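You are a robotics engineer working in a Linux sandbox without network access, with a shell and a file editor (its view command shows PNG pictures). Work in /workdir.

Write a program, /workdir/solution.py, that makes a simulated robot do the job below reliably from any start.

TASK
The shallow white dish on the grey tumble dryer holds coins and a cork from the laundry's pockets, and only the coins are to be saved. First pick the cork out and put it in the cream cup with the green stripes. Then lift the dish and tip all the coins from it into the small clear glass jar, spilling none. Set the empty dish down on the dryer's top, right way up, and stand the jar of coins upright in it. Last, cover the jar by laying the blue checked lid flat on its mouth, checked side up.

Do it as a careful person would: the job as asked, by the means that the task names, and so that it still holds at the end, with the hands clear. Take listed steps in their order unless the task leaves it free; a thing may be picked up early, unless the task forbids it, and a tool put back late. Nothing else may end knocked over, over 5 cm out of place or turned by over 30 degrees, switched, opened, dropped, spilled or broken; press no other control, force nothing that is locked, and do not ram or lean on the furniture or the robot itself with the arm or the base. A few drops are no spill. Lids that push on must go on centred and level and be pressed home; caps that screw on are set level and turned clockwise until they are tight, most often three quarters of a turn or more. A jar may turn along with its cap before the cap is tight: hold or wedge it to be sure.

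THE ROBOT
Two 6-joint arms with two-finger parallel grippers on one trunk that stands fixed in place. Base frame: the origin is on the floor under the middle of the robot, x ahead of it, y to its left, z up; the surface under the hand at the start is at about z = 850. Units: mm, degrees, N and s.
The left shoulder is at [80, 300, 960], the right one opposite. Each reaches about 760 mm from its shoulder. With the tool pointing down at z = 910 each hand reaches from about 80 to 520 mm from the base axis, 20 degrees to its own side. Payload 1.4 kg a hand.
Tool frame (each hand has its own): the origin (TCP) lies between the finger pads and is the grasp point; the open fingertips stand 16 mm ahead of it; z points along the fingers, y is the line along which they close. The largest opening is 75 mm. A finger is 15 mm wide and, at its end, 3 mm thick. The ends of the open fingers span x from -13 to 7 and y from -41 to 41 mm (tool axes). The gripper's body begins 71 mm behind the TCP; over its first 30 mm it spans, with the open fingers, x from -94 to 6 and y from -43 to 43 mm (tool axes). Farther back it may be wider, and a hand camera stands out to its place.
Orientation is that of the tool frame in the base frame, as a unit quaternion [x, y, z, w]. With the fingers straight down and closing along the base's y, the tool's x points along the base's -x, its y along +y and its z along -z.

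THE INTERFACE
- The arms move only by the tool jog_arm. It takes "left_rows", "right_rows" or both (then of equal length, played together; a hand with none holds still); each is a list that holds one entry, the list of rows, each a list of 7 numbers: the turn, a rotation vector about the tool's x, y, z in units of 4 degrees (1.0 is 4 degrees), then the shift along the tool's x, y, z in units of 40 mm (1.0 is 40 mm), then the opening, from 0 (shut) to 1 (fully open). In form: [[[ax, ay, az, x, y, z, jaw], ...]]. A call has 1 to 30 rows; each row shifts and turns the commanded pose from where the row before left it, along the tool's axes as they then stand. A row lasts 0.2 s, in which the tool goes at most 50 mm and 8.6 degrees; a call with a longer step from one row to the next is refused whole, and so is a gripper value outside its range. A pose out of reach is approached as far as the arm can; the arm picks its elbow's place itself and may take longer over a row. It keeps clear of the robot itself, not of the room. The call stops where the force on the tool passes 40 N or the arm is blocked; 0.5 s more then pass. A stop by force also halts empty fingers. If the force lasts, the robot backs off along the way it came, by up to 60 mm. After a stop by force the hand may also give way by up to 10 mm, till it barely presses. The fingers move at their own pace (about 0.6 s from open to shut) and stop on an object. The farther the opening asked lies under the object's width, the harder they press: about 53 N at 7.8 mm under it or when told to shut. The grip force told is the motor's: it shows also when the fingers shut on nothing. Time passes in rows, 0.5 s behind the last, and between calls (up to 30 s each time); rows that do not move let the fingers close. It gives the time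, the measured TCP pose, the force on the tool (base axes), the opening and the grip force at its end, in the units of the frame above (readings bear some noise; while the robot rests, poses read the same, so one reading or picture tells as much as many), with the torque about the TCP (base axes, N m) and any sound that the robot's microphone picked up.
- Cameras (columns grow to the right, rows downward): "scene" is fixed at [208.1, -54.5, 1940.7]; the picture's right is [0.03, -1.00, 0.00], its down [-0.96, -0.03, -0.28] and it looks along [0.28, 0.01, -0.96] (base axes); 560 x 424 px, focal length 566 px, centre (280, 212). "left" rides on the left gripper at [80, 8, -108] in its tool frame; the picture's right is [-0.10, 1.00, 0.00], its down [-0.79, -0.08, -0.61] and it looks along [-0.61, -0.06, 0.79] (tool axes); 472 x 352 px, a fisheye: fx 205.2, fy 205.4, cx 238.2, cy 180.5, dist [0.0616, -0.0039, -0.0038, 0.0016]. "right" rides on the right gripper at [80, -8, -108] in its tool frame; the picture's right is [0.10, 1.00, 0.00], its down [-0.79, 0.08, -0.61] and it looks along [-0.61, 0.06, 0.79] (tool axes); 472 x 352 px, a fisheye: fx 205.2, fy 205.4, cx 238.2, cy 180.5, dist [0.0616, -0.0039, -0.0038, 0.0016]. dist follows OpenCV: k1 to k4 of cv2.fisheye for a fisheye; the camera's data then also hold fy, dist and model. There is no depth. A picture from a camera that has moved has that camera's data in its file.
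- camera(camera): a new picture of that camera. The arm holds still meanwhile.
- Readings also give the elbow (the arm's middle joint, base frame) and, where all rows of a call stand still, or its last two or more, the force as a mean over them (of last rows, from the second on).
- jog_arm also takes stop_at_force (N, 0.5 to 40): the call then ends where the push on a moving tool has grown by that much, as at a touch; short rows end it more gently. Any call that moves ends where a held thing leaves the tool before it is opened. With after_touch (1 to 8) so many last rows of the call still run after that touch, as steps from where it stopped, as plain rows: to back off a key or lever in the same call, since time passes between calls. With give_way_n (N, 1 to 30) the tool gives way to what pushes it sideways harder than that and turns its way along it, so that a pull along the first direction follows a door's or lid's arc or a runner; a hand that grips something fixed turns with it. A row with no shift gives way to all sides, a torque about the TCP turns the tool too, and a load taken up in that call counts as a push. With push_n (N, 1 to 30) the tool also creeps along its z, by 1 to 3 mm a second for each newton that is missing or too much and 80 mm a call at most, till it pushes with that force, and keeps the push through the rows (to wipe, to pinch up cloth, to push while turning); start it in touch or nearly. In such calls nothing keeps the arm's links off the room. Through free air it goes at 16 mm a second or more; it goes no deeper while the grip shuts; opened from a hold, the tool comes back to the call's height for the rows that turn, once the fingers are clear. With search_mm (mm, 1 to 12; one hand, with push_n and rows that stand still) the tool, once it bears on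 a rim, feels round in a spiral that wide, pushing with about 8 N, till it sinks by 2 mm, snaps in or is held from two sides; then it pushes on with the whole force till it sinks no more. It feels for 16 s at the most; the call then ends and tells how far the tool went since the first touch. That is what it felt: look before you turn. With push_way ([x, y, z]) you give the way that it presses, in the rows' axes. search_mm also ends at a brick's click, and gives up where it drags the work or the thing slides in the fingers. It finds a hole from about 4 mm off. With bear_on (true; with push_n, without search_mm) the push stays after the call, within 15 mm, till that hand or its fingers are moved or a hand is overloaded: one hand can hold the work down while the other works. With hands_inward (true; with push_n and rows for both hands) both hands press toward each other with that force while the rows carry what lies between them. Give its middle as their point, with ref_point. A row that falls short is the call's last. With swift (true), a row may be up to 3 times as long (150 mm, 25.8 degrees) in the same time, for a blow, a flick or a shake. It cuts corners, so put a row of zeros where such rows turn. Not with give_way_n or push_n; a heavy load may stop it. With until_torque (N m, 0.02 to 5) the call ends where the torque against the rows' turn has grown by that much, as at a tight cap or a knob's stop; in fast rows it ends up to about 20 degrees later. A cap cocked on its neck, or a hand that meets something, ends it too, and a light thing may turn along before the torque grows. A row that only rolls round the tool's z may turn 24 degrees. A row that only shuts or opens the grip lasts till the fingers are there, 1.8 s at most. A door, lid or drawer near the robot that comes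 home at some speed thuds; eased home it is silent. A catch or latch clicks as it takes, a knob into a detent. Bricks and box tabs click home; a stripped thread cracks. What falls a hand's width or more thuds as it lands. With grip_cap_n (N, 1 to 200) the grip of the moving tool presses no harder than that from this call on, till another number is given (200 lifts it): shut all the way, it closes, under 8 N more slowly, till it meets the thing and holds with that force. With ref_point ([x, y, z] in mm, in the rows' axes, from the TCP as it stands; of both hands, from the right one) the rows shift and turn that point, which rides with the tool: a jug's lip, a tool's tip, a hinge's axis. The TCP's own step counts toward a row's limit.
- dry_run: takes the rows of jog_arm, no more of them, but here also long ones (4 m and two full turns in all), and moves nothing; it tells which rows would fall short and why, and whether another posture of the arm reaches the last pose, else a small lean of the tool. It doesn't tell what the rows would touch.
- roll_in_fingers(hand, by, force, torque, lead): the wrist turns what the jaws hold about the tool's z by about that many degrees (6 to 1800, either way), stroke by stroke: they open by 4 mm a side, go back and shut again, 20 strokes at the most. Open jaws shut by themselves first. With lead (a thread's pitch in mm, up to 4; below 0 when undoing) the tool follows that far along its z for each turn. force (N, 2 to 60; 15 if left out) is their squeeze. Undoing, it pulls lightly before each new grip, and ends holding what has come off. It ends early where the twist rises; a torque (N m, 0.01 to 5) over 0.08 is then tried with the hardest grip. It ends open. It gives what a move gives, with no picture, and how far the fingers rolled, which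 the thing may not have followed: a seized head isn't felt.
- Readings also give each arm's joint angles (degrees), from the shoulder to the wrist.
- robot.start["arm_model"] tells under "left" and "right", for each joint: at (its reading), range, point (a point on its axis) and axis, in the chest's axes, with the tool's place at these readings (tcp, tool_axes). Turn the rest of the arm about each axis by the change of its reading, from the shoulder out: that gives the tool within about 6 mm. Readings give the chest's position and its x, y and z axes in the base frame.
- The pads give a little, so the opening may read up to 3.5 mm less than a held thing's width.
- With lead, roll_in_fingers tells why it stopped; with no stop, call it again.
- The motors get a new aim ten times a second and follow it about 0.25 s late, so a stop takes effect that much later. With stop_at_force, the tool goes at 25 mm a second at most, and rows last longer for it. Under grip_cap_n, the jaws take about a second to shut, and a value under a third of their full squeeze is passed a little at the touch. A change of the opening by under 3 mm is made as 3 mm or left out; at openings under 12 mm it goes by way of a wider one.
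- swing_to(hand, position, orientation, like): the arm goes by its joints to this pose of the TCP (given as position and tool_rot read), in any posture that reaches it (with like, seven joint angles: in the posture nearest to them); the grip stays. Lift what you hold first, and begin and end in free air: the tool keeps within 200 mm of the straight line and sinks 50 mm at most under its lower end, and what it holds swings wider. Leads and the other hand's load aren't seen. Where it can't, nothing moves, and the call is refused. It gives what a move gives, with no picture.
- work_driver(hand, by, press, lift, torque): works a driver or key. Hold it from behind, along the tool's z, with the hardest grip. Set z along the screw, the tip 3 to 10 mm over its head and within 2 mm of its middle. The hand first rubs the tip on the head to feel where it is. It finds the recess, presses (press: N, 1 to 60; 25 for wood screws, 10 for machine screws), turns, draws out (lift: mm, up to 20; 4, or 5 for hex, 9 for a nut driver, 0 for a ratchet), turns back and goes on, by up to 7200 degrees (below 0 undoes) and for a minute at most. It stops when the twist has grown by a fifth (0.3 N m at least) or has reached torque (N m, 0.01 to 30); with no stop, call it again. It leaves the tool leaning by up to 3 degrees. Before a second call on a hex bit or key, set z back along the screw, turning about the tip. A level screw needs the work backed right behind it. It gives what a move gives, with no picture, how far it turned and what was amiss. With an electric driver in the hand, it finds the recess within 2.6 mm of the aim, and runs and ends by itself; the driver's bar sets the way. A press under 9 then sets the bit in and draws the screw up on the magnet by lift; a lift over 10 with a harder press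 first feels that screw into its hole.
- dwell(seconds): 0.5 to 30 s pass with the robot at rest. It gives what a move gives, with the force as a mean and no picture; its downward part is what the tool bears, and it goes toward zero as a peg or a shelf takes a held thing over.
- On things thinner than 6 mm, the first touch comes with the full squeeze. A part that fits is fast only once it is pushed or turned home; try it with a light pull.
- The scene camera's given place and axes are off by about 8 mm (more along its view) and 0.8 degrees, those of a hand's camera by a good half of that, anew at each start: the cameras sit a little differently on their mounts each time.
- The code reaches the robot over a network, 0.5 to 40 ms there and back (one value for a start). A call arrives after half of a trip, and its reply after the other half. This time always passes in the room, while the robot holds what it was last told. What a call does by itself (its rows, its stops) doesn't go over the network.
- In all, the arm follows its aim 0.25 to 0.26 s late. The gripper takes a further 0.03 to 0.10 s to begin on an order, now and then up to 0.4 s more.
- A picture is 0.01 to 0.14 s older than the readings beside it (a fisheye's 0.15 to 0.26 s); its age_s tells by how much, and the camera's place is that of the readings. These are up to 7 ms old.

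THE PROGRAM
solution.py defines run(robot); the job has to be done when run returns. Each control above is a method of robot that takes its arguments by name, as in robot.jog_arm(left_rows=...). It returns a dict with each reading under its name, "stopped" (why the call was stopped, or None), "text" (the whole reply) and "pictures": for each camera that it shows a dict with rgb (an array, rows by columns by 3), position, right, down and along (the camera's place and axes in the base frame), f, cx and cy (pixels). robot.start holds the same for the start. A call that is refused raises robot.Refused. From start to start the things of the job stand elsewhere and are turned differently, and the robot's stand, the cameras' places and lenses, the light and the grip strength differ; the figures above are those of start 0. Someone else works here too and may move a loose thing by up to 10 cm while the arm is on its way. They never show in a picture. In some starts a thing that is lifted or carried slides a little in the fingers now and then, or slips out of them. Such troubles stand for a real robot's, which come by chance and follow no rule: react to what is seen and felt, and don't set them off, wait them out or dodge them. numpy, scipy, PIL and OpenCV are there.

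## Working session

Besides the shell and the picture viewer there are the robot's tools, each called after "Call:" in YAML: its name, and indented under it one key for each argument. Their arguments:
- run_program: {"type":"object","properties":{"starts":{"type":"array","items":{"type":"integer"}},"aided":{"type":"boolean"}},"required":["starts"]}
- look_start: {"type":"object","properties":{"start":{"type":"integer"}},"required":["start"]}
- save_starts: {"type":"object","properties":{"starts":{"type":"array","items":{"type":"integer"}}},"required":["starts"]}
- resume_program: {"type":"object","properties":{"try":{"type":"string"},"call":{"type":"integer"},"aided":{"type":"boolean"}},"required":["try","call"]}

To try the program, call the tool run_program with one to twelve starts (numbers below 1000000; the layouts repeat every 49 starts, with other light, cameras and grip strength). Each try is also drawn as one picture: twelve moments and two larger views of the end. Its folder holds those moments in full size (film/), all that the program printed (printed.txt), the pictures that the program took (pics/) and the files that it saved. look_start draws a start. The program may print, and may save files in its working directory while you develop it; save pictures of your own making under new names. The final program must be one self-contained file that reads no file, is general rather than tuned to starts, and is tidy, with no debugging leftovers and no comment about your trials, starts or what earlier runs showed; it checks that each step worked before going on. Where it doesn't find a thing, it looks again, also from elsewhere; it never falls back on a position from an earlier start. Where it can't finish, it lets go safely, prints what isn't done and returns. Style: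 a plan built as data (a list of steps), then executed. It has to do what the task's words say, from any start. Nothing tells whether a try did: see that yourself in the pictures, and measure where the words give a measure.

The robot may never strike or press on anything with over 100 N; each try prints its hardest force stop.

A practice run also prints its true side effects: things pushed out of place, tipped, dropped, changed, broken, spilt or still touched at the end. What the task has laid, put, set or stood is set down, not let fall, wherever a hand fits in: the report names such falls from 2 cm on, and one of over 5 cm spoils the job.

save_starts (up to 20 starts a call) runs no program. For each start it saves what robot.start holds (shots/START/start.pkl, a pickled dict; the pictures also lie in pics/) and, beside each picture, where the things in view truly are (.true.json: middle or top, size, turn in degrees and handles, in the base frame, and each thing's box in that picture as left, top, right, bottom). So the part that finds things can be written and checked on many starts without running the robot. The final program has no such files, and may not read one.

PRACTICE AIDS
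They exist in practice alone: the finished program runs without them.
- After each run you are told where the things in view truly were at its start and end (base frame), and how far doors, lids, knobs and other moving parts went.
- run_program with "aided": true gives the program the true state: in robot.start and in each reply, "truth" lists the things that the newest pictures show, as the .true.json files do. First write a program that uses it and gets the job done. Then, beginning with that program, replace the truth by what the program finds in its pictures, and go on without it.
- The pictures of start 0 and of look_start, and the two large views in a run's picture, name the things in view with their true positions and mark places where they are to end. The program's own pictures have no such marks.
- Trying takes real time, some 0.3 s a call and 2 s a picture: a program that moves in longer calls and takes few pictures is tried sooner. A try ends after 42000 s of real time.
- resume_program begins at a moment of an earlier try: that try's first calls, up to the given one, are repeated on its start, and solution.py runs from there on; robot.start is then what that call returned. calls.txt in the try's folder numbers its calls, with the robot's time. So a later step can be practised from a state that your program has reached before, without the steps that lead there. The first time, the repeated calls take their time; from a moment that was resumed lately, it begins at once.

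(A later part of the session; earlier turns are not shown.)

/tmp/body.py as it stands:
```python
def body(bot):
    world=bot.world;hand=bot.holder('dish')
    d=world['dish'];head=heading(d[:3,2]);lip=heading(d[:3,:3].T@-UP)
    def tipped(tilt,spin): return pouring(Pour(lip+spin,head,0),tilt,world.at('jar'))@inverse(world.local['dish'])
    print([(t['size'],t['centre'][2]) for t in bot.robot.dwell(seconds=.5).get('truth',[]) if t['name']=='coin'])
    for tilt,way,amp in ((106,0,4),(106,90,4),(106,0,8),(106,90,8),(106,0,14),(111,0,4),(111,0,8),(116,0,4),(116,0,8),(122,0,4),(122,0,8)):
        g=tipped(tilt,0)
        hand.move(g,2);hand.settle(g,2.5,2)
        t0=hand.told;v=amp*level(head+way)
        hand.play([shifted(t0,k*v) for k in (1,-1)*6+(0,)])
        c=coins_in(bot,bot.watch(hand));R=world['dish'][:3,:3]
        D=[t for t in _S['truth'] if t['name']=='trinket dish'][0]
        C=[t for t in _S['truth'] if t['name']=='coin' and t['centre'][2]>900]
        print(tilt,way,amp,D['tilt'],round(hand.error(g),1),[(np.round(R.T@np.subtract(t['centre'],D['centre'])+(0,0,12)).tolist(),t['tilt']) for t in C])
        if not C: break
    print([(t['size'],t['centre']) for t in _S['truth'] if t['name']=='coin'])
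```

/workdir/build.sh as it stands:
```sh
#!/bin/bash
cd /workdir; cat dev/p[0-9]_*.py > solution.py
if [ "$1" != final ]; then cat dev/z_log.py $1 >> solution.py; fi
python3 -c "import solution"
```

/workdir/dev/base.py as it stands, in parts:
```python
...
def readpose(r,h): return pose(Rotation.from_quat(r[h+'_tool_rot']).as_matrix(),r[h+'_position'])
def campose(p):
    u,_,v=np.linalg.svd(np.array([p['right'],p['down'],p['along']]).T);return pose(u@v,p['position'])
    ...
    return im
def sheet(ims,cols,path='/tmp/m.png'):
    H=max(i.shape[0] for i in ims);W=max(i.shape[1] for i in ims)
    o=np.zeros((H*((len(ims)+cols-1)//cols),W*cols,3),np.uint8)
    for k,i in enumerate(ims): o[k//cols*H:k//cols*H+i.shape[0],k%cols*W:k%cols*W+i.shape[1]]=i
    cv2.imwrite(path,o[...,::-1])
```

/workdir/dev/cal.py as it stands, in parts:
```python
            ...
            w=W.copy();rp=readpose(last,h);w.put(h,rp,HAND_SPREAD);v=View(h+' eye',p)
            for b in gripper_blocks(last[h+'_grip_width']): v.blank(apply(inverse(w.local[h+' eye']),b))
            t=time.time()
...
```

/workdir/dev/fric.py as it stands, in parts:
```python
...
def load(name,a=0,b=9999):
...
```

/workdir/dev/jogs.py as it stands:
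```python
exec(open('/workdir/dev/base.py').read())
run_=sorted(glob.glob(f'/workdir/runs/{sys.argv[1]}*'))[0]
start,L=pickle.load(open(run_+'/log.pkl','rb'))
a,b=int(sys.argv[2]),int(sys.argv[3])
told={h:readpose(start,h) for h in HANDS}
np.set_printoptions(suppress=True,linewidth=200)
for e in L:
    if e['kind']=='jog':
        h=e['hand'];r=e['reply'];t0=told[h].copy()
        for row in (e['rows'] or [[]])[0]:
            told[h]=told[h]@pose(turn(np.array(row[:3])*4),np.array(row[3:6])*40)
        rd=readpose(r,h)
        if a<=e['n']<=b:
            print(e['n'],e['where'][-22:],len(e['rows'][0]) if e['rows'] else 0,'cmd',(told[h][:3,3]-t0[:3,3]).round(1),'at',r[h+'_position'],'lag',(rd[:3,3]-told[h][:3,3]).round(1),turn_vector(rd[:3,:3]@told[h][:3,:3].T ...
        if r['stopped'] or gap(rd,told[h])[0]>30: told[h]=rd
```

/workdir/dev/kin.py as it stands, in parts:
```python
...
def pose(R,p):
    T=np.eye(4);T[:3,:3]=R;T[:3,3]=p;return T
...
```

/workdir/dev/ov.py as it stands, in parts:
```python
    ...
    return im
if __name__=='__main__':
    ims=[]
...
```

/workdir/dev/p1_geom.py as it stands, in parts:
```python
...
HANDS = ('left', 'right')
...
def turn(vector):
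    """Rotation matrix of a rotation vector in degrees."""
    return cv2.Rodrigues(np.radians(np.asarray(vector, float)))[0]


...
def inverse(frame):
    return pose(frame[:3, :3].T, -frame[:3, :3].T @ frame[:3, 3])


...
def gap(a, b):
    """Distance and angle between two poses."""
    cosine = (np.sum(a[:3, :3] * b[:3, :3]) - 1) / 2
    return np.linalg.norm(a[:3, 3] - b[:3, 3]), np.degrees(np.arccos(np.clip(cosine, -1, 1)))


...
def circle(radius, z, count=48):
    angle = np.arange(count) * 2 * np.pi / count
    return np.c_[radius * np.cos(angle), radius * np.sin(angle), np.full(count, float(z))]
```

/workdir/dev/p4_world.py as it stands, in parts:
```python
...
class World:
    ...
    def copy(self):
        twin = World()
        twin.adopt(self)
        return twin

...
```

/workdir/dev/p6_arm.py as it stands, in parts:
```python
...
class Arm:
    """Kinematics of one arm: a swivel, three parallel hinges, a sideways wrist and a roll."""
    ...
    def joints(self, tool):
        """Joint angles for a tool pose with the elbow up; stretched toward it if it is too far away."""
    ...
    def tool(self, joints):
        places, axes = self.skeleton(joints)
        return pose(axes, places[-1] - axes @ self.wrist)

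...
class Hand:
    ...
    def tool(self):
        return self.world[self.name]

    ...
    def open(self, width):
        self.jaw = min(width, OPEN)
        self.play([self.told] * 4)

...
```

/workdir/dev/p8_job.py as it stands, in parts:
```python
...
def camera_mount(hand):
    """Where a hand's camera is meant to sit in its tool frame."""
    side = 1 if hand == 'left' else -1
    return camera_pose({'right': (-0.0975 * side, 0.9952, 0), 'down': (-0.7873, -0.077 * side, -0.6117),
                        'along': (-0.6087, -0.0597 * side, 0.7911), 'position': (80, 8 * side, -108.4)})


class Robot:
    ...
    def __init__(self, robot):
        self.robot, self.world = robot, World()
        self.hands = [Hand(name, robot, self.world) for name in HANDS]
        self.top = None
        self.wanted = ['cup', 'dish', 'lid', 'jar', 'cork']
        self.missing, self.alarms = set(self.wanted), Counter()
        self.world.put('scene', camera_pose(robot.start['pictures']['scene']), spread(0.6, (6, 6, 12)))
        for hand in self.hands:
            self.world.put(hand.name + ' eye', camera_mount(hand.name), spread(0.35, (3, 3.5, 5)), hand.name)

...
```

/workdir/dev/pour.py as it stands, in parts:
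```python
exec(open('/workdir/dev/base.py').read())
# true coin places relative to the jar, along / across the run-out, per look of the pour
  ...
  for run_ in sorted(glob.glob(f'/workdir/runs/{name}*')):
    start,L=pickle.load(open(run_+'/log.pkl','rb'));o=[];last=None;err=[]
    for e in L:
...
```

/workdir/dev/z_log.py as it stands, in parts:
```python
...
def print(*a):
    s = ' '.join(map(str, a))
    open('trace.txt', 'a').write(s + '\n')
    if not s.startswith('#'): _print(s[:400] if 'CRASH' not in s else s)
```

```bash
cd /workdir && cat > /tmp/a.py <<'EOF'
exec(open('/workdir/dev/base.py').read())
np.set_printoptions(suppress=True,precision=1,linewidth=200)
for r in sorted(glob.glob('/workdir/runs/016*')):
    start,L=pickle.load(open(r+'/log.pkl','rb'))
    mount={h:inverse(readpose(start,h))@campose(start['pictures'][h]) for h in HANDS}
    o=[]
    for e in L:
        if e['kind']!='look': continue
        for c,p in zip(e['cams'],e['pics']):
            if c=='scene': continue
            rd=campose(p)@inverse(mount[c]); d=rd[:3,3]-e['read'][HANDS.index(c)][:3,3]
            o.append((np.linalg.norm(d),e['n'],d))
    print(r[-10:],'median',np.median([x[0] for x in o]).round(2),[(n,d) for a,n,d in sorted(o,key=lambda x:-x[0])[:5]])
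    print('   mount vs nominal',[np.array(gap(mount[h],camera_mount(h))) for h in HANDS])
EOF
python3 /tmp/a.py
```

```text
016_start0 median 0.87 [(150, array([ 1.4, -0.2, -0.3])), (30, array([ 0.7,  0.6, -1. ])), (108, array([1.2, 0.4, 0.5])), (157, array([ 1.2, -0.6, -0.3])), (45, array([1.1, 0.5, 0.4]))]
   mount vs nominal [array([0.8, 0.1]), array([1. , 0.1])]
016_start2 median 0.86 [(54, array([ 0. ,  0.3, -2.6])), (198, array([1.3, 0.7, 1.5])), (157, array([ 1.3, -0.3,  0.7])), (152, array([ 1. , -1.1,  0. ])), (212, array([ 1.3, -0.2,  0.3]))]
   mount vs nominal [array([0.8, 0.1]), array([0.6, 0.1])]
16_start26 median 1.33 [(174, array([-0.2,  1.8,  1.4])), (51, array([-0.3,  2. ,  0.6])), (146, array([-0.8,  1.8,  0.5])), (143, array([-1. ,  1.6,  0.3])), (43, array([-0.3,  1.8,  0.6]))]
   mount vs nominal [array([1.1, 0. ]), array([1. , 0.1])]
016_start3 median 1.03 [(26, array([1.7, 0.1, 0.8])), (39, array([ 1.7, -0.5, -0.3])), (105, array([ 1. ,  0.7, -1.3])), (34, array([ 1. , -0.8, -1. ])), (29, array([1.6, 0. , 0.2]))]
   mount vs nominal [array([1. , 0.2]), array([1. , 0.2])]
016_start5 median 1.42 [(34, array([ 0.8,  1. , 10.8])), (197, array([ 3.8, -0.4,  6.8])), (103, array([-1.8,  0.2, -2.7])), (28, array([-0.1,  0.6,  3. ])), (100, array([-0.6,  0.7,  2.1]))]
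   mount vs nominal [array([0.7, 0.1]), array([2.6, 0.1])]
016_start7 median 1.27 [(34, array([1.2, 1.1, 3.8])), (31, array([0.8, 0.2, 3.2])), (184, array([-0.7,  1.2, -2.5])), (52, array([-0.6,  0.5, -2.4])), (66, array([1.4, 1.7, 0.5]))]
   mount vs nominal [array([0.9, 0.1]), array([0.9, 0.1])]
```

```bash
cd /workdir && cat dev/resume.py; python3 dev/jogs.py 016_start5 26 40 j; cat > solution.py <<'EOF'
import time
def run(robot):
    print(robot.start['right_position'], robot.start['time_s'])
    for k in range(22):
        time.sleep(0.1)
        p=robot.camera(camera='right')
        print([round(x,1) for x in p['pictures']['right']['position']], p.get('time_s'))
    r=robot.jog_arm(right_rows=[[[0,0,0,0,0,0,0]]])
    print(r['right_position'], r['time_s'])
EOF
```

```text
# usage: resume.py RUN N body.py  -> builds solution.py that restores the state at look N and runs body(bot)
exec(open('/workdir/dev/base.py').read())
import base64,zlib,os
run_=sorted(glob.glob(f'/workdir/runs/{sys.argv[1]}*'))[0]
start,L=pickle.load(open(run_+'/log.pkl','rb'));N=int(sys.argv[2])
told={h:readpose(start,h) for h in HANDS};jaw=dict.fromkeys(HANDS,75.)
for e in L:
    if e['n']>N: break
    if e['kind']=='jog' and e['rows']:
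        h=e['hand'];r=e['reply']
        for row in e['rows'][0]: told[h]=told[h]@pose(turn(np.array(row[:3])*4),np.array(row[3:6])*40);jaw[h]=row[6]*75
        if r['stopped'] or gap(readpose(r,h),told[h])[0]>30: told[h]=readpose(r,h)
    elif e['kind']=='look': k=e
assert k['n']==N
st={a:b for a,b in start.items() if a not in('truth','text')}
st['pictures']={'scene':{a:b for a,b in start['pictures']['scene'].items() if a!='rgb'}}
S=dict(start=st,world=k['after'],read=k['read'],loads=k['loads'],top=k['top'],told=told,jaw=jaw,ways=k.get('ways'),extra=k.get('extra',{}))
open('/tmp/extra.py','w').write(f'''
import base64 as _b, zlib as _z
_ST=_pk.loads(_z.decompress(_b.b64decode({base64.b64encode(zlib.compress(pickle.dumps(S)))!r})))
{open(sys.argv[3]).read()}
def _run(robot):
    robot.start=_ST['start'];_S['n']={N}
    bot=Robot(robot);bot.world.__dict__.update(_ST['world']);bot.top=_ST['top'];bot.__dict__.update(_ST['extra'])
    for i,h in enumerate(bot.hands):
        h.read=h.last_seen=_ST['read'][i];h.load=_ST['loads'][i];h.told=_ST['told'][h.name];h.jaw=_ST['jaw'][h.name]
        if _ST['ways']: h.ways=_ST['ways'][i]
    body(bot)
''')
os.system('/workdir/build.sh /tmp/extra.py')
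27 move_cork>travel 15 cmd [ 52.6 139.9  45.5] at [749.4, -16.0, 985.3] lag [-0.7 -1.1  2.9] [-0.5 -0.2  0.2] F [-14.  -7.  -1.] w 21.4 [22. 70. 28.  4. 90. -1.]
29 recover 5 cmd [0. 0. 0.] at [750.0, -15.7, 991.0] lag [-0.1 -0.8  8.6] [-0.2 -0.8  0.2] F [-11.  -5.  -0.] w 21.4 [22. 70. 27.  4. 90. -1.]
30 recover>move 1 cmd [ 0. -0.  0.] at [750.0, -15.6, 991.0] lag [-0.1 -0.7  8.6] [-0.2 -0.8  0.2] F [-10.  -6.  -1.] w 21.4 [23. 70. 27.  4. 90. -1.]
33 move_cork>travel 3 cmd [0.1 4.6 8.7] at [750.7, -12.0, 961.5] lag [  0.5  -1.7 -29.5] [-1.5  2.6 -0.3] F [13.  6. -1.] w 21.4 [22. 71. 32. -1. 90.  1.]
35 recover 5 cmd [0. 0. 0.] at [751.5, -11.8, 967.0] lag [  1.3  -1.5 -24. ] [-1.1  1.8 -0.2] F [16.  7.  0.] w 21.4 [22. 70. 32. -2. 90.  1.]
36 recover>move 4 cmd [0.6 0.2 9.2] at [750.6, -10.7, 1009.9] lag [-0.2 -0.7  9.7] [ 0.2 -1.2 -0. ] F [-12.  -6.  -0.] w 21.4 [23. 70. 26.  2. 90.  1.]
39 move_cork>travel 4 cmd [ 0.7 -5.1 -5.8] at [750.9, -11.4, 978.3] lag [ -0.6   3.7 -16.1] [-0.5  1.4 -0.1] F [15.  7. -0.] w 21.4 [22. 70. 31. -1. 86.  1.]
```

Call:
resume_program:
  try: "016_start5"
  call: 33
  aided: true

```text
start 5: the program ran to its end; ended at 47 s after 23 calls; force stops 0; side effects: cork is still touched; picture: runs/017_start5/film.png
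truly, at the start (base frame, mm): cork middle [703.0, -152.0, 878.0], turned -90.0 degrees; rinsed cider cup middle [782.0, -4.0, 879.0], turned 37.0 degrees; trinket dish middle [691.0, -170.0, 862.0], turned -90.0 degrees; yoghurt jar middle [618.0, 53.0, 884.0], turned 92.0 degrees; coin middle [685.0, -184.0, 863.0], turned -170.0 degrees; coin middle [707.0, -186.0, 861.0], turned -51.0 degrees; tumble dryer top top [585.0, 0.0, 850.0], turned -90.0 degrees; spare jam lid middle [686.0, 231.0, 855.0], turned -133.0 degrees; tumble dryer water tank middle [368.0, 188.0, 768.0], slid to 0.0 (shut 0.0, open 200.0); washing machine start button middle [304.0, 395.0, 760.0], slid to -0.0 (shut 0.0, open 2.0); washing machine power button middle [304.0, 500.0, 760.0], slid to -0.0 (shut 0.0, open 2.0); tumble dryer program dial middle [286.0, 5.0, 776.0], turned to 0.0 degrees (shut 0.0, open 315.0); guest towel middle [570.0, 650.0, 861.0], its own corners [[354.0, 776.0, 853.0], [355.0, 768.0, 859.0], [352.0, 763.0, 864.0], [370.0, 770.0, 870.0]], 26% lying open
truly, at the end (base frame, mm): cork middle [763.0, -14.0, 934.0], turned -97.0 degrees; rinsed cider cup middle [782.0, -4.0, 879.0], turned 37.0 degrees; trinket dish middle [691.0, -170.0, 862.0], turned -90.0 degrees; yoghurt jar middle [618.0, 53.0, 884.0], turned 92.0 degrees; coin middle [685.0, -184.0, 863.0], turned -170.0 degrees; coin middle [707.0, -186.0, 861.0], turned -51.0 degrees; tumble dryer top top [585.0, 0.0, 850.0], turned -90.0 degrees; spare jam lid middle [686.0, 231.0, 855.0], turned -133.0 degrees; washing machine power button middle [304.0, 500.0, 760.0], slid to -0.0 (shut 0.0, open 2.0); washing machine start button middle [304.0, 395.0, 760.0], slid to -0.0 (shut 0.0, open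 2.0); guest towel middle [570.0, 650.0, 861.0], its own corners [[354.0, 776.0, 853.0], [355.0, 768.0, 859.0], [352.0, 763.0, 864.0], [370.0, 770.0, 870.0]], 26% lying open; clothes peg middle [720.0, -149.0, 1330.0], turned -87.0 degrees; tumble dryer water tank middle [368.0, 188.0, 768.0], slid to 0.0 (shut 0.0, open 200.0); clothes peg middle [753.0, -234.0, 1330.0], turned -91.0 degrees; clothes peg middle [721.0, -235.0, 1330.0], turned -86.0 degrees
truly, parts that move: tumble dryer water tank slides from 0 (shut) to 200 (open) mm: 0 at the start, 0 to 0 on the way, 0 at the end; washing machine start button slides from 0 (shut) to 2 (open) mm: -0 at the start, -0 to -0 on the way, -0 at the end; washing machine power button slides from 0 (shut) to 2 (open) mm: -0 at the start, -0 to -0 on the way, -0 at the end; tumble dryer program dial turns from 0 (shut) to 315 (open) degrees: 0 at the start, 0 to 0 on the way, 0 at the end
[750.9, -12.0, 961.3] 43.7
[np.float64(642.5), np.float64(-64.0), np.float64(907.8)] None
[np.float64(643.4), np.float64(-63.7), np.float64(910.0)] None
[np.float64(643.5), np.float64(-63.6), np.float64(909.9)] None
[np.float64(643.4), np.float64(-63.7), np.float64(909.6)] None
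[np.float64(643.4), np.float64(-63.7), np.float64(909.7)] None
[np.float64(642.3), np.float64(-64.2), np.float64(907.0)] None
[np.float64(642.3), np.float64(-64.2), np.float64(906.9)] None
[np.float64(642.3), np.float64(-64.2), np.float64(906.9)] None
[np.float64(642.3), np.float64(-64.2), np.float64(906.9)] None
[np.float64(642.3), np.float64(-64.2), np.float64(906.9)] None
[np.float64(642.3), np.float64(-64.2), np.float64(906.9)] None
[np.float64(642.2), np.float64(-64.2), np.float64(906.9)] None
[np.float64(642.2), np.float64(-64.2), np.float64(906.9)] None
[np.float64(642.2), np.float64(-64.2), np.float64(906.9)] None
[np.float64(642.2), np.float64(-64.2), np.float64(906.9)] None
[np.float64(642.2), np.float64(-64.2), np.float64(906.9)] None
[np.float64(642.2), np.float64(-64.2), np.float64(906.9)] None
[np.float64(642.2), np.float64(-64.2), np.float64(906.9)] None
[np.float64(642.2), np.float64(-64.2), np.float64(906.9)] None
[np.float64(642.2), np.float64(-64.2), np.float64(906.9)] None
[np.float64(642.2), np.float64(-64.2), np.float64(907.0)] None
[np.float64(642.2), np.float64(-64.2), np.float64(907.0)] None
[751.4, -11.9, 967.0] 46.9
```

```bash
cd /workdir && cat > dev/rows.py <<'EOF'
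exec(open('/workdir/dev/base.py').read())
run_=sorted(glob.glob(f'/workdir/runs/{sys.argv[1]}*'))[0]
start,L=pickle.load(open(run_+'/log.pkl','rb'))
a,b=int(sys.argv[2]),int(sys.argv[3])
told={h:readpose(start,h) for h in HANDS}
arms={h:Arm(start['arm_model'][h],start['chest position']) for h in HANDS}
np.set_printoptions(suppress=True,linewidth=200,precision=1)
for e in L:
    if e['kind']=='jog':
        h=e['hand'];r=e['reply']
        for row in (e['rows'] or [[]])[0]:
            told[h]=told[h]@pose(turn(np.array(row[:3])*4),np.array(row[3:6])*40)
            if a<=e['n']<=b and any(row[:6]): print('    ',told[h][:3,3],arms[h].joints(told[h]))
        rd=readpose(r,h)
        if a<=e['n']<=b: print(e['n'],e['where'][-22:],r['time_s'],'at',rd[:3,3],np.delete(r[h+'_joint angles'],2),'model',arms[h].joints(rd),'F',np.round(r[h+'_wrist_force']))
        if r['stopped'] or gap(rd,told[h])[0]>30: told[h]=rd
EOF
python3 dev/rows.py 016_start5 27 46
```

```text
     [ 697.4 -154.8  946.6] [  8.7  51.3  56.3  15.  109.9 -13.6]
     [ 697.2 -154.8  956.3] [  8.7  51.1  54.4  17.1 109.8 -13.6]
     [ 697.1 -154.9  966. ] [  8.7  51.   52.2  19.3 109.8 -13.6]
     [ 696.9 -154.9  974.7] [  8.7  51.2  49.9  21.7 109.8 -13.6]
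     [ 697.  -154.9  979.1] [  8.8  51.9  47.2  24.1 109.8 -13.6]
     [ 707.7 -138.7  973.3] [ 10.4  54.6  45.   21.5 107.5 -11.8]
     [ 716.7 -124.2  973.6] [ 12.   56.6  42.7  19.3 105.2 -10.4]
     [ 724.8 -109.2  974.2] [ 13.5  58.6  40.5  17.1 103.   -8.9]
     [731.8 -93.9 975.1] [ 15.   60.6  38.2  14.9 100.7  -7.5]
     [737.7 -78.4 976.2] [16.5 62.6 36.  12.7 98.4 -6. ]
     [742.5 -62.6 977.5] [18.  64.7 33.7 10.6 96.2 -4.6]
     [746.2 -46.7 979.1] [19.6 66.7 31.4  8.4 93.9 -3.1]
     [748.8 -30.8 980.8] [21.1 68.7 29.1  6.2 91.7 -1.7]
     [750.1 -14.9 982.7] [22.6 70.8 26.8  4.1 89.4 -0.2]
     [750.1 -14.9 982.4] [22.6 70.8 26.7  4.1 89.4 -0.2]
27 move_cork>travel 38.5 at [749.4 -16.  985.3] [22.5 70.1 27.5  4.  90.5 -0.7] model [22.6 70.1 27.5  4.1 89.5 -0.8] F [-14.  -7.  -1.]
     [750.1 -14.9 982.4] [22.6 70.8 26.7  4.1 89.4 -0.2]
     [750.1 -14.9 982.4] [22.6 70.8 26.7  4.1 89.4 -0.2]
     [750.1 -14.9 982.4] [22.6 70.8 26.7  4.1 89.4 -0.2]
     [750.1 -14.9 982.4] [22.6 70.8 26.7  4.1 89.4 -0.2]
29 recover 40.4 at [750.  -15.7 991. ] [22.5 70.1 26.8  4.1 90.5 -0.7] model [22.6 70.1 26.8  4.1 89.5 -0.7] F [-11.  -5.  -0.]
     [750.1 -14.9 982.4] [22.6 70.8 26.7  4.1 89.4 -0.2]
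30 recover>move 41.2 at [750.  -15.6 991. ] [22.6 70.1 26.8  4.1 90.5 -0.7] model [22.6 70.1 26.8  4.1 89.5 -0.7] F [-10.  -6.  -1.]
     [750.2 -14.6 984. ] [22.6 70.8 26.6  4.1 89.3 -0.3]
     [750.1 -10.6 989.4] [22.6 68.4 32.6 -2.3 90.4  1.6]
     [750.2 -10.3 991. ] [22.6 68.3 32.5 -2.3 90.3  1.5]
33 move_cork>travel 43.7 at [750.7 -12.  961.5] [22.5 70.8 31.7 -1.1 89.9  1.1] model [22.6 70.7 31.9 -1.1 90.   1.1] F [13.  6. -1.]
     [750.2 -10.3 991. ] [22.6 68.3 32.5 -2.3 90.3  1.5]
     [750.2 -10.3 991. ] [22.6 68.3 32.5 -2.3 90.3  1.5]
     [750.2 -10.3 991. ] [22.6 68.3 32.5 -2.3 90.3  1.5]
     [750.2 -10.3 991. ] [22.6 68.3 32.5 -2.3 90.3  1.5]
35 recover 45.7 at [751.5 -11.8 967. ] [22.5 70.4 32.1 -1.9 89.9  1.1] model [22.5 70.4 31.9 -1.8 90.2  1.1] F [16.  7.  0.]
     [750.6 -10.1 996.6] [22.6 68.9 30.2 -0.6 90.3  1.5]
     [750.7 -10.1 994.7] [22.6 69.6 28.8  0.7 90.3  1.5]
     [750.8 -10.  995.2] [22.6 70.3 26.9  2.2 90.3  1.5]
     [ 750.8  -10.  1000.2] [22.6 71.  24.4  4.  90.3  1.5]
36 recover>move 47.2 at [ 750.6  -10.7 1009.9] [22.6 69.5 26.2  2.5 89.7  1.1] model [22.6 69.5 26.3  2.4 90.3  1.2] F [-12.  -6.  -0.]
     [ 750.6   -9.6 1001.3] [22.6 70.7 24.8  3.7 90.4  1.4]
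     [751.8 -14.2 999.6] [21.8 69.1 29.   0.6 92.5  1.2]
     [751.6 -15.5 993.3] [21.3 68.2 32.3 -2.  94.5  1. ]
     [751.5 -15.1 994.4] [21.3 68.1 32.5 -2.3 94.6  1. ]
39 move_cork>travel 50.0 at [750.9 -11.4 978.3] [21.7 70.  31.1 -1.2 85.7  1. ] model [21.7 69.7 31.6 -1.5 94.1  1. ] F [15.  7. -0.]
     [752. -14. 990.] [21.4 70.1 28.5  1.  94.5  1. ]
     [751.3 -16.1 997.9] [21.2 67.5 33.2 -2.7 94.7  0.9]
     [751.2 -15.3 994.3] [21.3 67.8 33.  -2.5 94.6  0.9]
41 e_cork>put_down>travel 51.7 at [751.1 -13.5 979.3] [21.5 69.4 32.  -1.6 85.5  1. ] model [21.5 69.3 32.3 -1.8 94.5  1. ] F [10.  4. -0.]
     [751.1 -16.4 982.5] [21.2 69.3 31.1 -0.1 94.6  0.9]
     [750.4 -17.8 979.8] [21.2 69.9 29.4  2.2 94.5  0.9]
45 wn>home_in>settle>move 54.0 at [749.2 -15.4 989.2] [21.4 68.8 30.4  1.2 85.5  0.9] model [21.4 68.7 30.5  1.2 94.4  0.9] F [-4. -0. -0.]
     [750.5 -18.1 974.3] [21.1 70.5 28.7  2.8 94.6  1. ]
     [750.7 -18.4 968.9] [21.1 71.3 28.   3.5 94.6  1. ]
46 wn>home_in>settle>move 54.9 at [750.1 -16.5 976.2] [21.3 70.8 28.   3.2 85.4  1. ] model [21.3 70.7 28.   3.2 94.6  0.9] F [-14.  -5.  -0.]
```

```bash
cd /workdir && cat > dev/fric2.py <<'EOF'
exec(open('/workdir/dev/base.py').read())
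import matplotlib; matplotlib.use('Agg'); import matplotlib.pyplot as plt
def data(run_):
    start,L=pickle.load(open(run_+'/log.pkl','rb'))
    told={h:readpose(start,h) for h in HANDS};rd0=dict(told)
    arms={h:Arm(start['arm_model'][h],start['chest position']) for h in HANDS};D=[];loads=[None,None]
    for e in L:
        if e['kind']=='look': loads=e['loads'];continue
        h=e['hand'];r=e['reply'];path=[arms[h].joints(told[h])]
        for row in (e['rows'] or [[]])[0]:
            told[h]=told[h]@pose(turn(np.array(row[:3])*4),np.array(row[3:6])*40);path.append(arms[h].joints(told[h]))
        rd=readpose(r,h);w=r[h+'_grip_width']
        D.append(dict(n=e['n'],h=h,path=np.array(path),q0=arms[h].joints(rd0[h]),q=arms[h].joints(rd),reach=np.linalg.norm((rd[:3,3]-arms[h].base)[:2])-arms[h].shoulder_out,load=loads[HANDS.index(h)] if e['rows'][0][-1][6]==0 else None,F=r[h+'_wrist_force'],arm=arms[h],where=e['where']))
        rd0[h]=rd
        if r['stopped'] or gap(rd,told[h])[0]>30 or 'fell' in str(r.get('stopped')): told[h]=rd;break
    return D
if __name__=='__main__':
  runs=sorted(glob.glob('/workdir/runs/016*'))+sorted(glob.glob('/workdir/runs/013_start[16]'))
  fig,ax=plt.subplots(4,4,figsize=(16,12))
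  for k,r in enumerate(runs):
    D=data(r)
    for j in (1,2):
        a=ax[(k//4)*2+j-1,k%4]
        for d in D:
            c={None:'k','cork':'k','lid':'k','dish':'r','jar':'b'}[d['load']]
            a.plot(d['reach'],d['path'][-1][j]-d['q'][j],c+('o' if d['h']=='right' else 'x'),ms=4)
        a.set_title(f'{r[-10:]} J{j+1}');a.grid();a.set_ylim(-3,3);a.set_xlim(250,760)
  plt.tight_layout();plt.savefig('/tmp/m.png',dpi=80)
EOF
python3 dev/fric2.py
```

```text
Traceback (most recent call last):
  File "/workdir/dev/fric2.py", line 2, in <module>
    import matplotlib; matplotlib.use('Agg'); import matplotlib.pyplot as plt
    ^^^^^^^^^^^^^^^^^
ModuleNotFoundError: No module named 'matplotlib'
```

View /tmp/m.png

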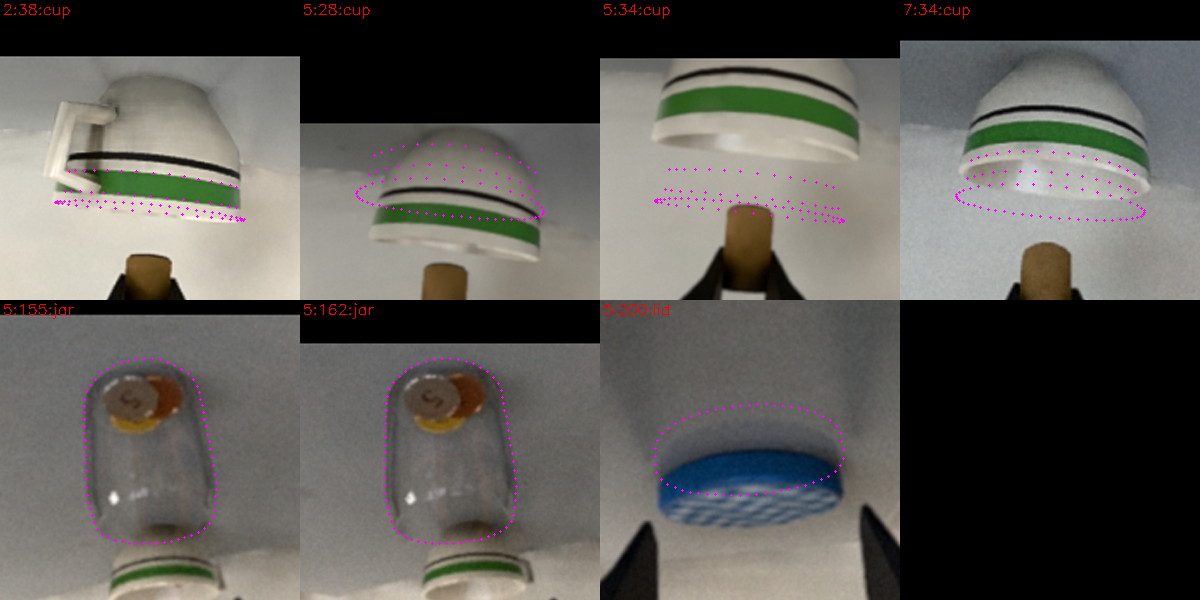

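```bash
cd /workdir && python3 - <<'EOF'
s=open('dev/fric2.py').read()
s=s.replace("import matplotlib; matplotlib.use('Agg'); import matplotlib.pyplot as plt\n","")
s=s[:s.index("if __name__")].replace(";break","")
open('dev/fric2.py','w').write(s)
EOF
cat > /tmp/a.py <<'EOF'
exec(open('/workdir/dev/fric2.py').read())
np.set_printoptions(suppress=True,linewidth=200,precision=1)
runs=sorted(glob.glob('/workdir/runs/016*'))+sorted(glob.glob('/workdir/runs/013_start[16]'))
im=np.full((4*240,4*320,3),255,np.uint8)
for k,r in enumerate(runs):
    D=data(r)
    for j in (1,2):
        oy,ox=((k//4)*2+j-1)*240,k%4*320
        for g in (-2,-1,0,1,2): cv2.line(im,(ox+10,oy+120-g*40),(ox+310,oy+120-g*40),(200,200,200) if g else (0,0,0))
        for g in (300,400,500,600,700): cv2.line(im,(ox+int((g-250)*.6),oy+10),(ox+int((g-250)*.6),oy+230),(220,220,220))
        cv2.putText(im,f'{r[-10:]} J{j+1}',(ox+5,oy+15),0,.5,(0,0,0))
        for d in D:
            c={'dish':(255,0,0),'jar':(0,0,255)}.get(d['load'],(0,0,0) if d['h']=='right' else (0,160,0))
            cv2.circle(im,(ox+int((d['reach']-250)*.6),oy+120-int(np.clip(d['path'][-1][j]-d['q'][j],-2.9,2.9)*40)),2,c,-1)
cv2.imwrite('/tmp/m.png',im[...,::-1])
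EOF
python3 /tmp/a.py
```

```text
(no output)
```

View /tmp/m.png

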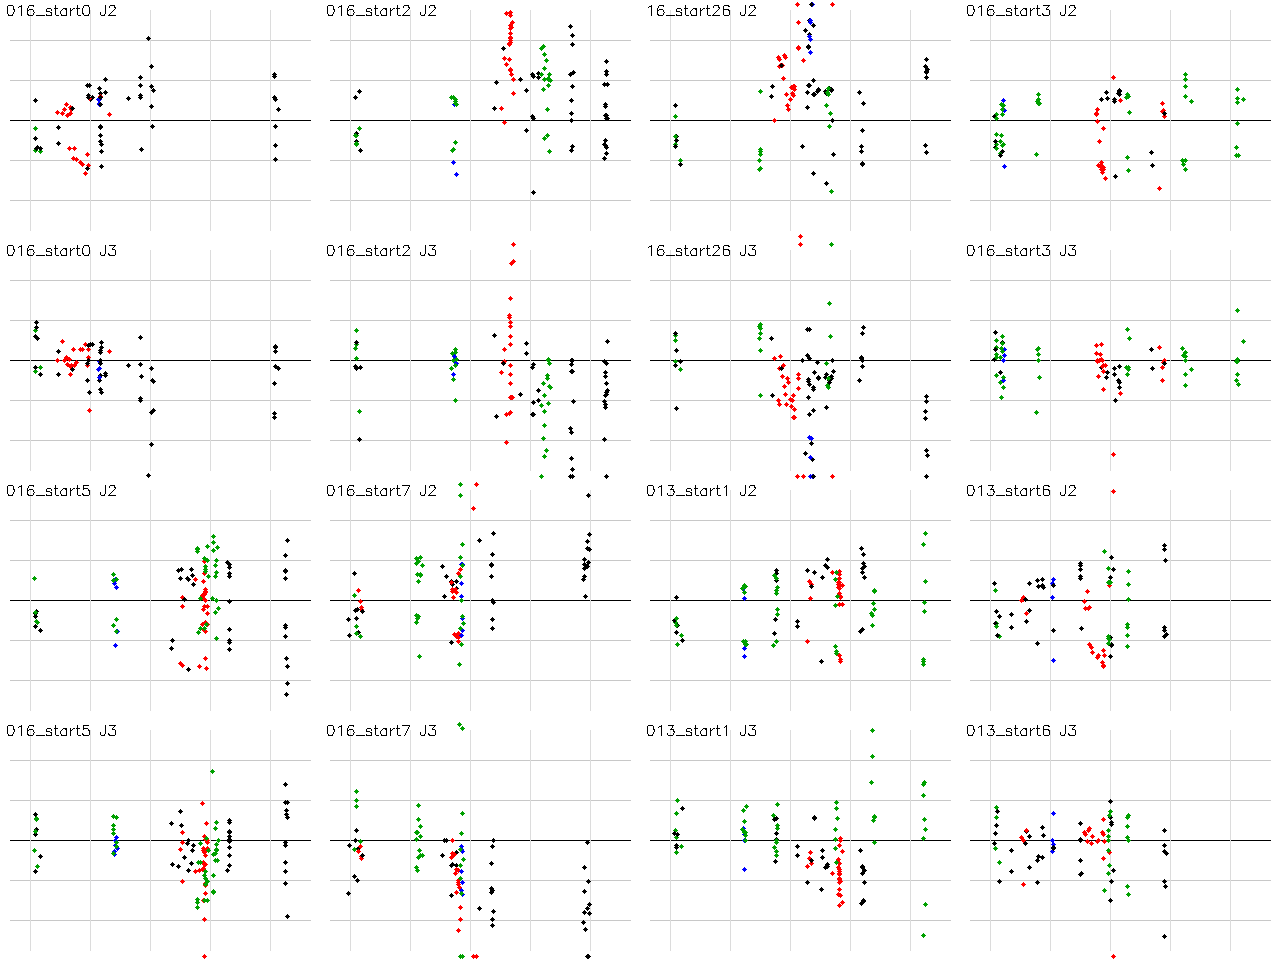

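```bash
cd /workdir && cat > /tmp/a.py <<'EOF'
exec(open('/workdir/dev/fric2.py').read())
from scipy.optimize import least_squares
np.set_printoptions(suppress=True,linewidth=200,precision=2)
runs=sorted(glob.glob('/workdir/runs/016*'))+sorted(glob.glob('/workdir/runs/013_start[16]'))+['/workdir/runs/009_start4']
def res(x,D):
    o=[]
    for d in D:
        if d['load'] in('dish','jar') or 'shut' in d['where'] or 'open' in d['where']: continue
        u=(d['reach']-500)/200
        b=np.array([.15,x[0]+x[1]*u,x[2]+x[3]*u,.2,.25,.2]);bias=np.array([0,x[4]+x[5]*u,0,0,0,0])
        # remove the radial mismatch, which only reflects the model's error
        q=d['q0'].copy();arm=d['arm']
        off=d['path'][0]-q; k=(off[2]-np.clip(off[2],-b[2],b[2]));corr=k*np.array([0,-.48,1,-.52,0,0])
        for t in d['path'][1:]-corr+bias: q=np.clip(q,t-b,t+b)
        o.append(arm.tool(q)[2,3]-arm.tool(d['q'])[2,3])
    return np.array(o)
A=[]
for r in runs:
    D=data(r)
    cut=[d['n'] for d in D if np.linalg.norm(d['arm'].tool(d['path'][-1])[:3,3]-d['arm'].tool(d['q'])[:3,3])>28]
    D=[d for d in D if not cut or d['n']<cut[0]];A+=D
    for h in HANDS:
        E=[d for d in D if d['h']==h]
        if len(E)<15: continue
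        f=least_squares(lambda s:res([.9*s[0],.3*s[0],.4*s[0],.1*s[0],s[1],0],E),[1,0],loss='soft_l1',f_scale=2)
        print(r[-10:],h,len(E),f.x,np.abs(f.fun).mean().round(2),np.abs(res([.6,0,.36,0,0,0],E)).mean().round(2))
f=least_squares(res,[.8,.2,.4,.1,0,0],args=(A,),loss='soft_l1',f_scale=2);print(f.x,np.abs(f.fun).mean(),np.abs(res([.6,0,.36,0,0,0],A)).mean())
EOF
python3 /tmp/a.py
```

```text
016_start0 right 75 [ 0.7  -0.01] 2.25 2.02
016_start2 right 40 [0.7  0.15] 3.11 3.8
16_start26 right 27 [0.74 0.25] 2.47 3.22
016_start3 left 47 [0.82 0.16] 1.56 2.45
016_start3 right 40 [0.85 0.22] 1.5 2.1
016_start5 right 17 [0.83 0.19] 1.86 3.2
016_start7 left 38 [ 0.92 -0.06] 2.68 2.75
016_start7 right 61 [ 0.51 -0.  ] 3.95 3.91
013_start1 left 21 [0.81 0.27] 1.63 2.89
013_start1 right 27 [0.78 0.17] 1.07 1.61
013_start6 left 20 [0.92 0.25] 1.48 2.88
013_start6 right 65 [0.8  0.18] 1.69 2.1
009_start4 right 83 [0.83 0.05] 1.78 1.92
[ 0.72  0.14  0.4  -0.17  0.15  0.07] 2.1131274783063336 2.613623167089514
```

```bash
cd /workdir && grep '!!' runs/016_start26/trace.txt | cut -c1-330; python3 dev/rows.py 016_start26 83 85 | tail -32; python3 -c "
exec(open('/workdir/dev/base.py').read())
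s=pickle.load(open('/workdir/shots/0/start.pkl','rb'));a=Arm(s['arm_model']['left'],s['chest position']);print(a.__dict__)"
```

```text
  !! #59 tip_coins>travel stopped in row 7 (right hand): the held thing left the tool; the commanded pose is now the measured one ['stopped in row 7 (right hand): the held thing left the tool; the commanded pose is now the measured one']
  !! setback #59 tip_coins>travel: ('the dish slipped out of the fingers',)
  !! #83 tip_coins None ["right hand out of reach, approached as far as the arm can: row 5 (row 5: the arm can't take that pose from this posture; short by 4.0 mm and 1.0 degrees)"]
  !! setback #83 tip_coins: ('the right arm fell short',)
     [490.7  14.6 953.9] [ 50.1  55.8  41.4  61.6  46.8 -26.7]
     [490.4  14.6 951.8] [ 50.1  56.1  41.2  61.8  46.7 -26.7]
     [490.2  14.7 951.5] [ 50.2  56.3  41.1  62.   46.5 -26.7]
     [490.1  14.9 951.5] [ 50.2  56.4  41.   62.   46.4 -26.8]
     [490.   15.1 951.5] [ 50.3  56.5  40.8  62.1  46.3 -26.8]
     [489.8  15.3 951.5] [ 50.3  56.6  40.7  62.2  46.2 -26.8]
     [489.7  15.4 951.5] [ 50.4  56.6  40.6  62.3  46.1 -26.8]
     [489.6  15.6 951.5] [ 50.4  56.7  40.5  62.4  45.9 -26.8]
     [489.5  15.8 951.5] [ 50.5  56.8  40.3  62.5  45.8 -26.9]
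     [489.4  16.  951.5] [ 50.5  56.9  40.2  62.6  45.7 -26.9]
     [489.2  16.2 951.5] [ 50.6  57.   40.1  62.7  45.6 -26.9]
     [489.1  16.4 951.5] [ 50.6  57.1  39.9  62.7  45.4 -26.9]
     [489.   16.5 951.5] [ 50.7  57.2  39.8  62.8  45.3 -26.9]
     [489.   16.6 951.5] [ 50.7  57.3  39.7  62.9  45.2 -27. ]
     [489.   16.6 951.5] [ 50.7  57.4  39.6  63.   45.1 -27. ]
     [489.   16.6 951.4] [ 50.8  57.5  39.4  63.1  44.9 -27. ]
     [489.   16.7 951.4] [ 50.8  57.6  39.3  63.2  44.8 -27. ]
     [488.9  16.7 951.4] [ 50.8  57.7  39.2  63.3  44.7 -27. ]
     [488.9  16.8 951.4] [ 50.8  57.8  39.   63.4  44.6 -27.1]
     [488.9  16.8 951.4] [ 50.9  57.9  38.9  63.4  44.5 -27.1]
     [488.9  16.8 951.4] [ 50.9  58.   38.8  63.5  44.3 -27.1]
     [488.9  16.9 951.4] [ 50.9  58.1  38.6  63.6  44.2 -27.1]
     [488.9  16.9 951.4] [ 51.   58.2  38.5  63.7  44.1 -27.1]
     [488.8  17.  951.4] [ 51.   58.3  38.4  63.8  44.  -27.2]
     [488.8  17.  951.4] [ 51.   58.4  38.3  63.9  43.8 -27.2]
     [488.8  17.  951.4] [ 51.1  58.5  38.1  64.   43.7 -27.2]
84 tip_coins 134.9 at [490.9  15.2 961.6] [ 50.4  56.6  38.7  63.6 134.5 -27.2] model [ 50.4  56.7  38.6  63.6  45.5 -27.2] F [-4. -7. -3.]
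     [488.8  17.  951.4] [ 51.1  58.5  38.1  64.   43.7 -27.2]
     [488.8  17.  951.4] [ 51.1  58.5  38.1  64.   43.7 -27.2]
     [488.8  17.  951.4] [ 51.1  58.5  38.1  64.   43.7 -27.2]
     [488.8  17.  951.4] [ 51.1  58.5  38.1  64.   43.7 -27.2]
85 recover 136.5 at [490.9  15.3 961.6] [ 50.4  56.6  38.7  63.6 134.6 -27.2] model [ 50.4  56.7  38.5  63.7  45.5 -27.2] F [-4. -6. -3.]
{'limits': array([[-148.,  173.],
       [ -88.,  118.],
       [   2.,  175.],
       [ -88.,   88.],
       [   2.,  178.],
       [-118.,  118.]]), 'base': array([ 59.9, 300. ,   0. ]), 'shoulder_z': np.float64(959.8), 'shoulder_out': np.float64(20.000249998437525), 'upper': np.float64(263.99162865515257), 'fore': np.float64(252.22380934400306), 'neck': np.float64(74.06260964810926), 'wrist': array([-4.40198520e+01, -2.11408103e-02, -1.66273920e+02]), 'straight': np.float64(13.758557242563711)}
```

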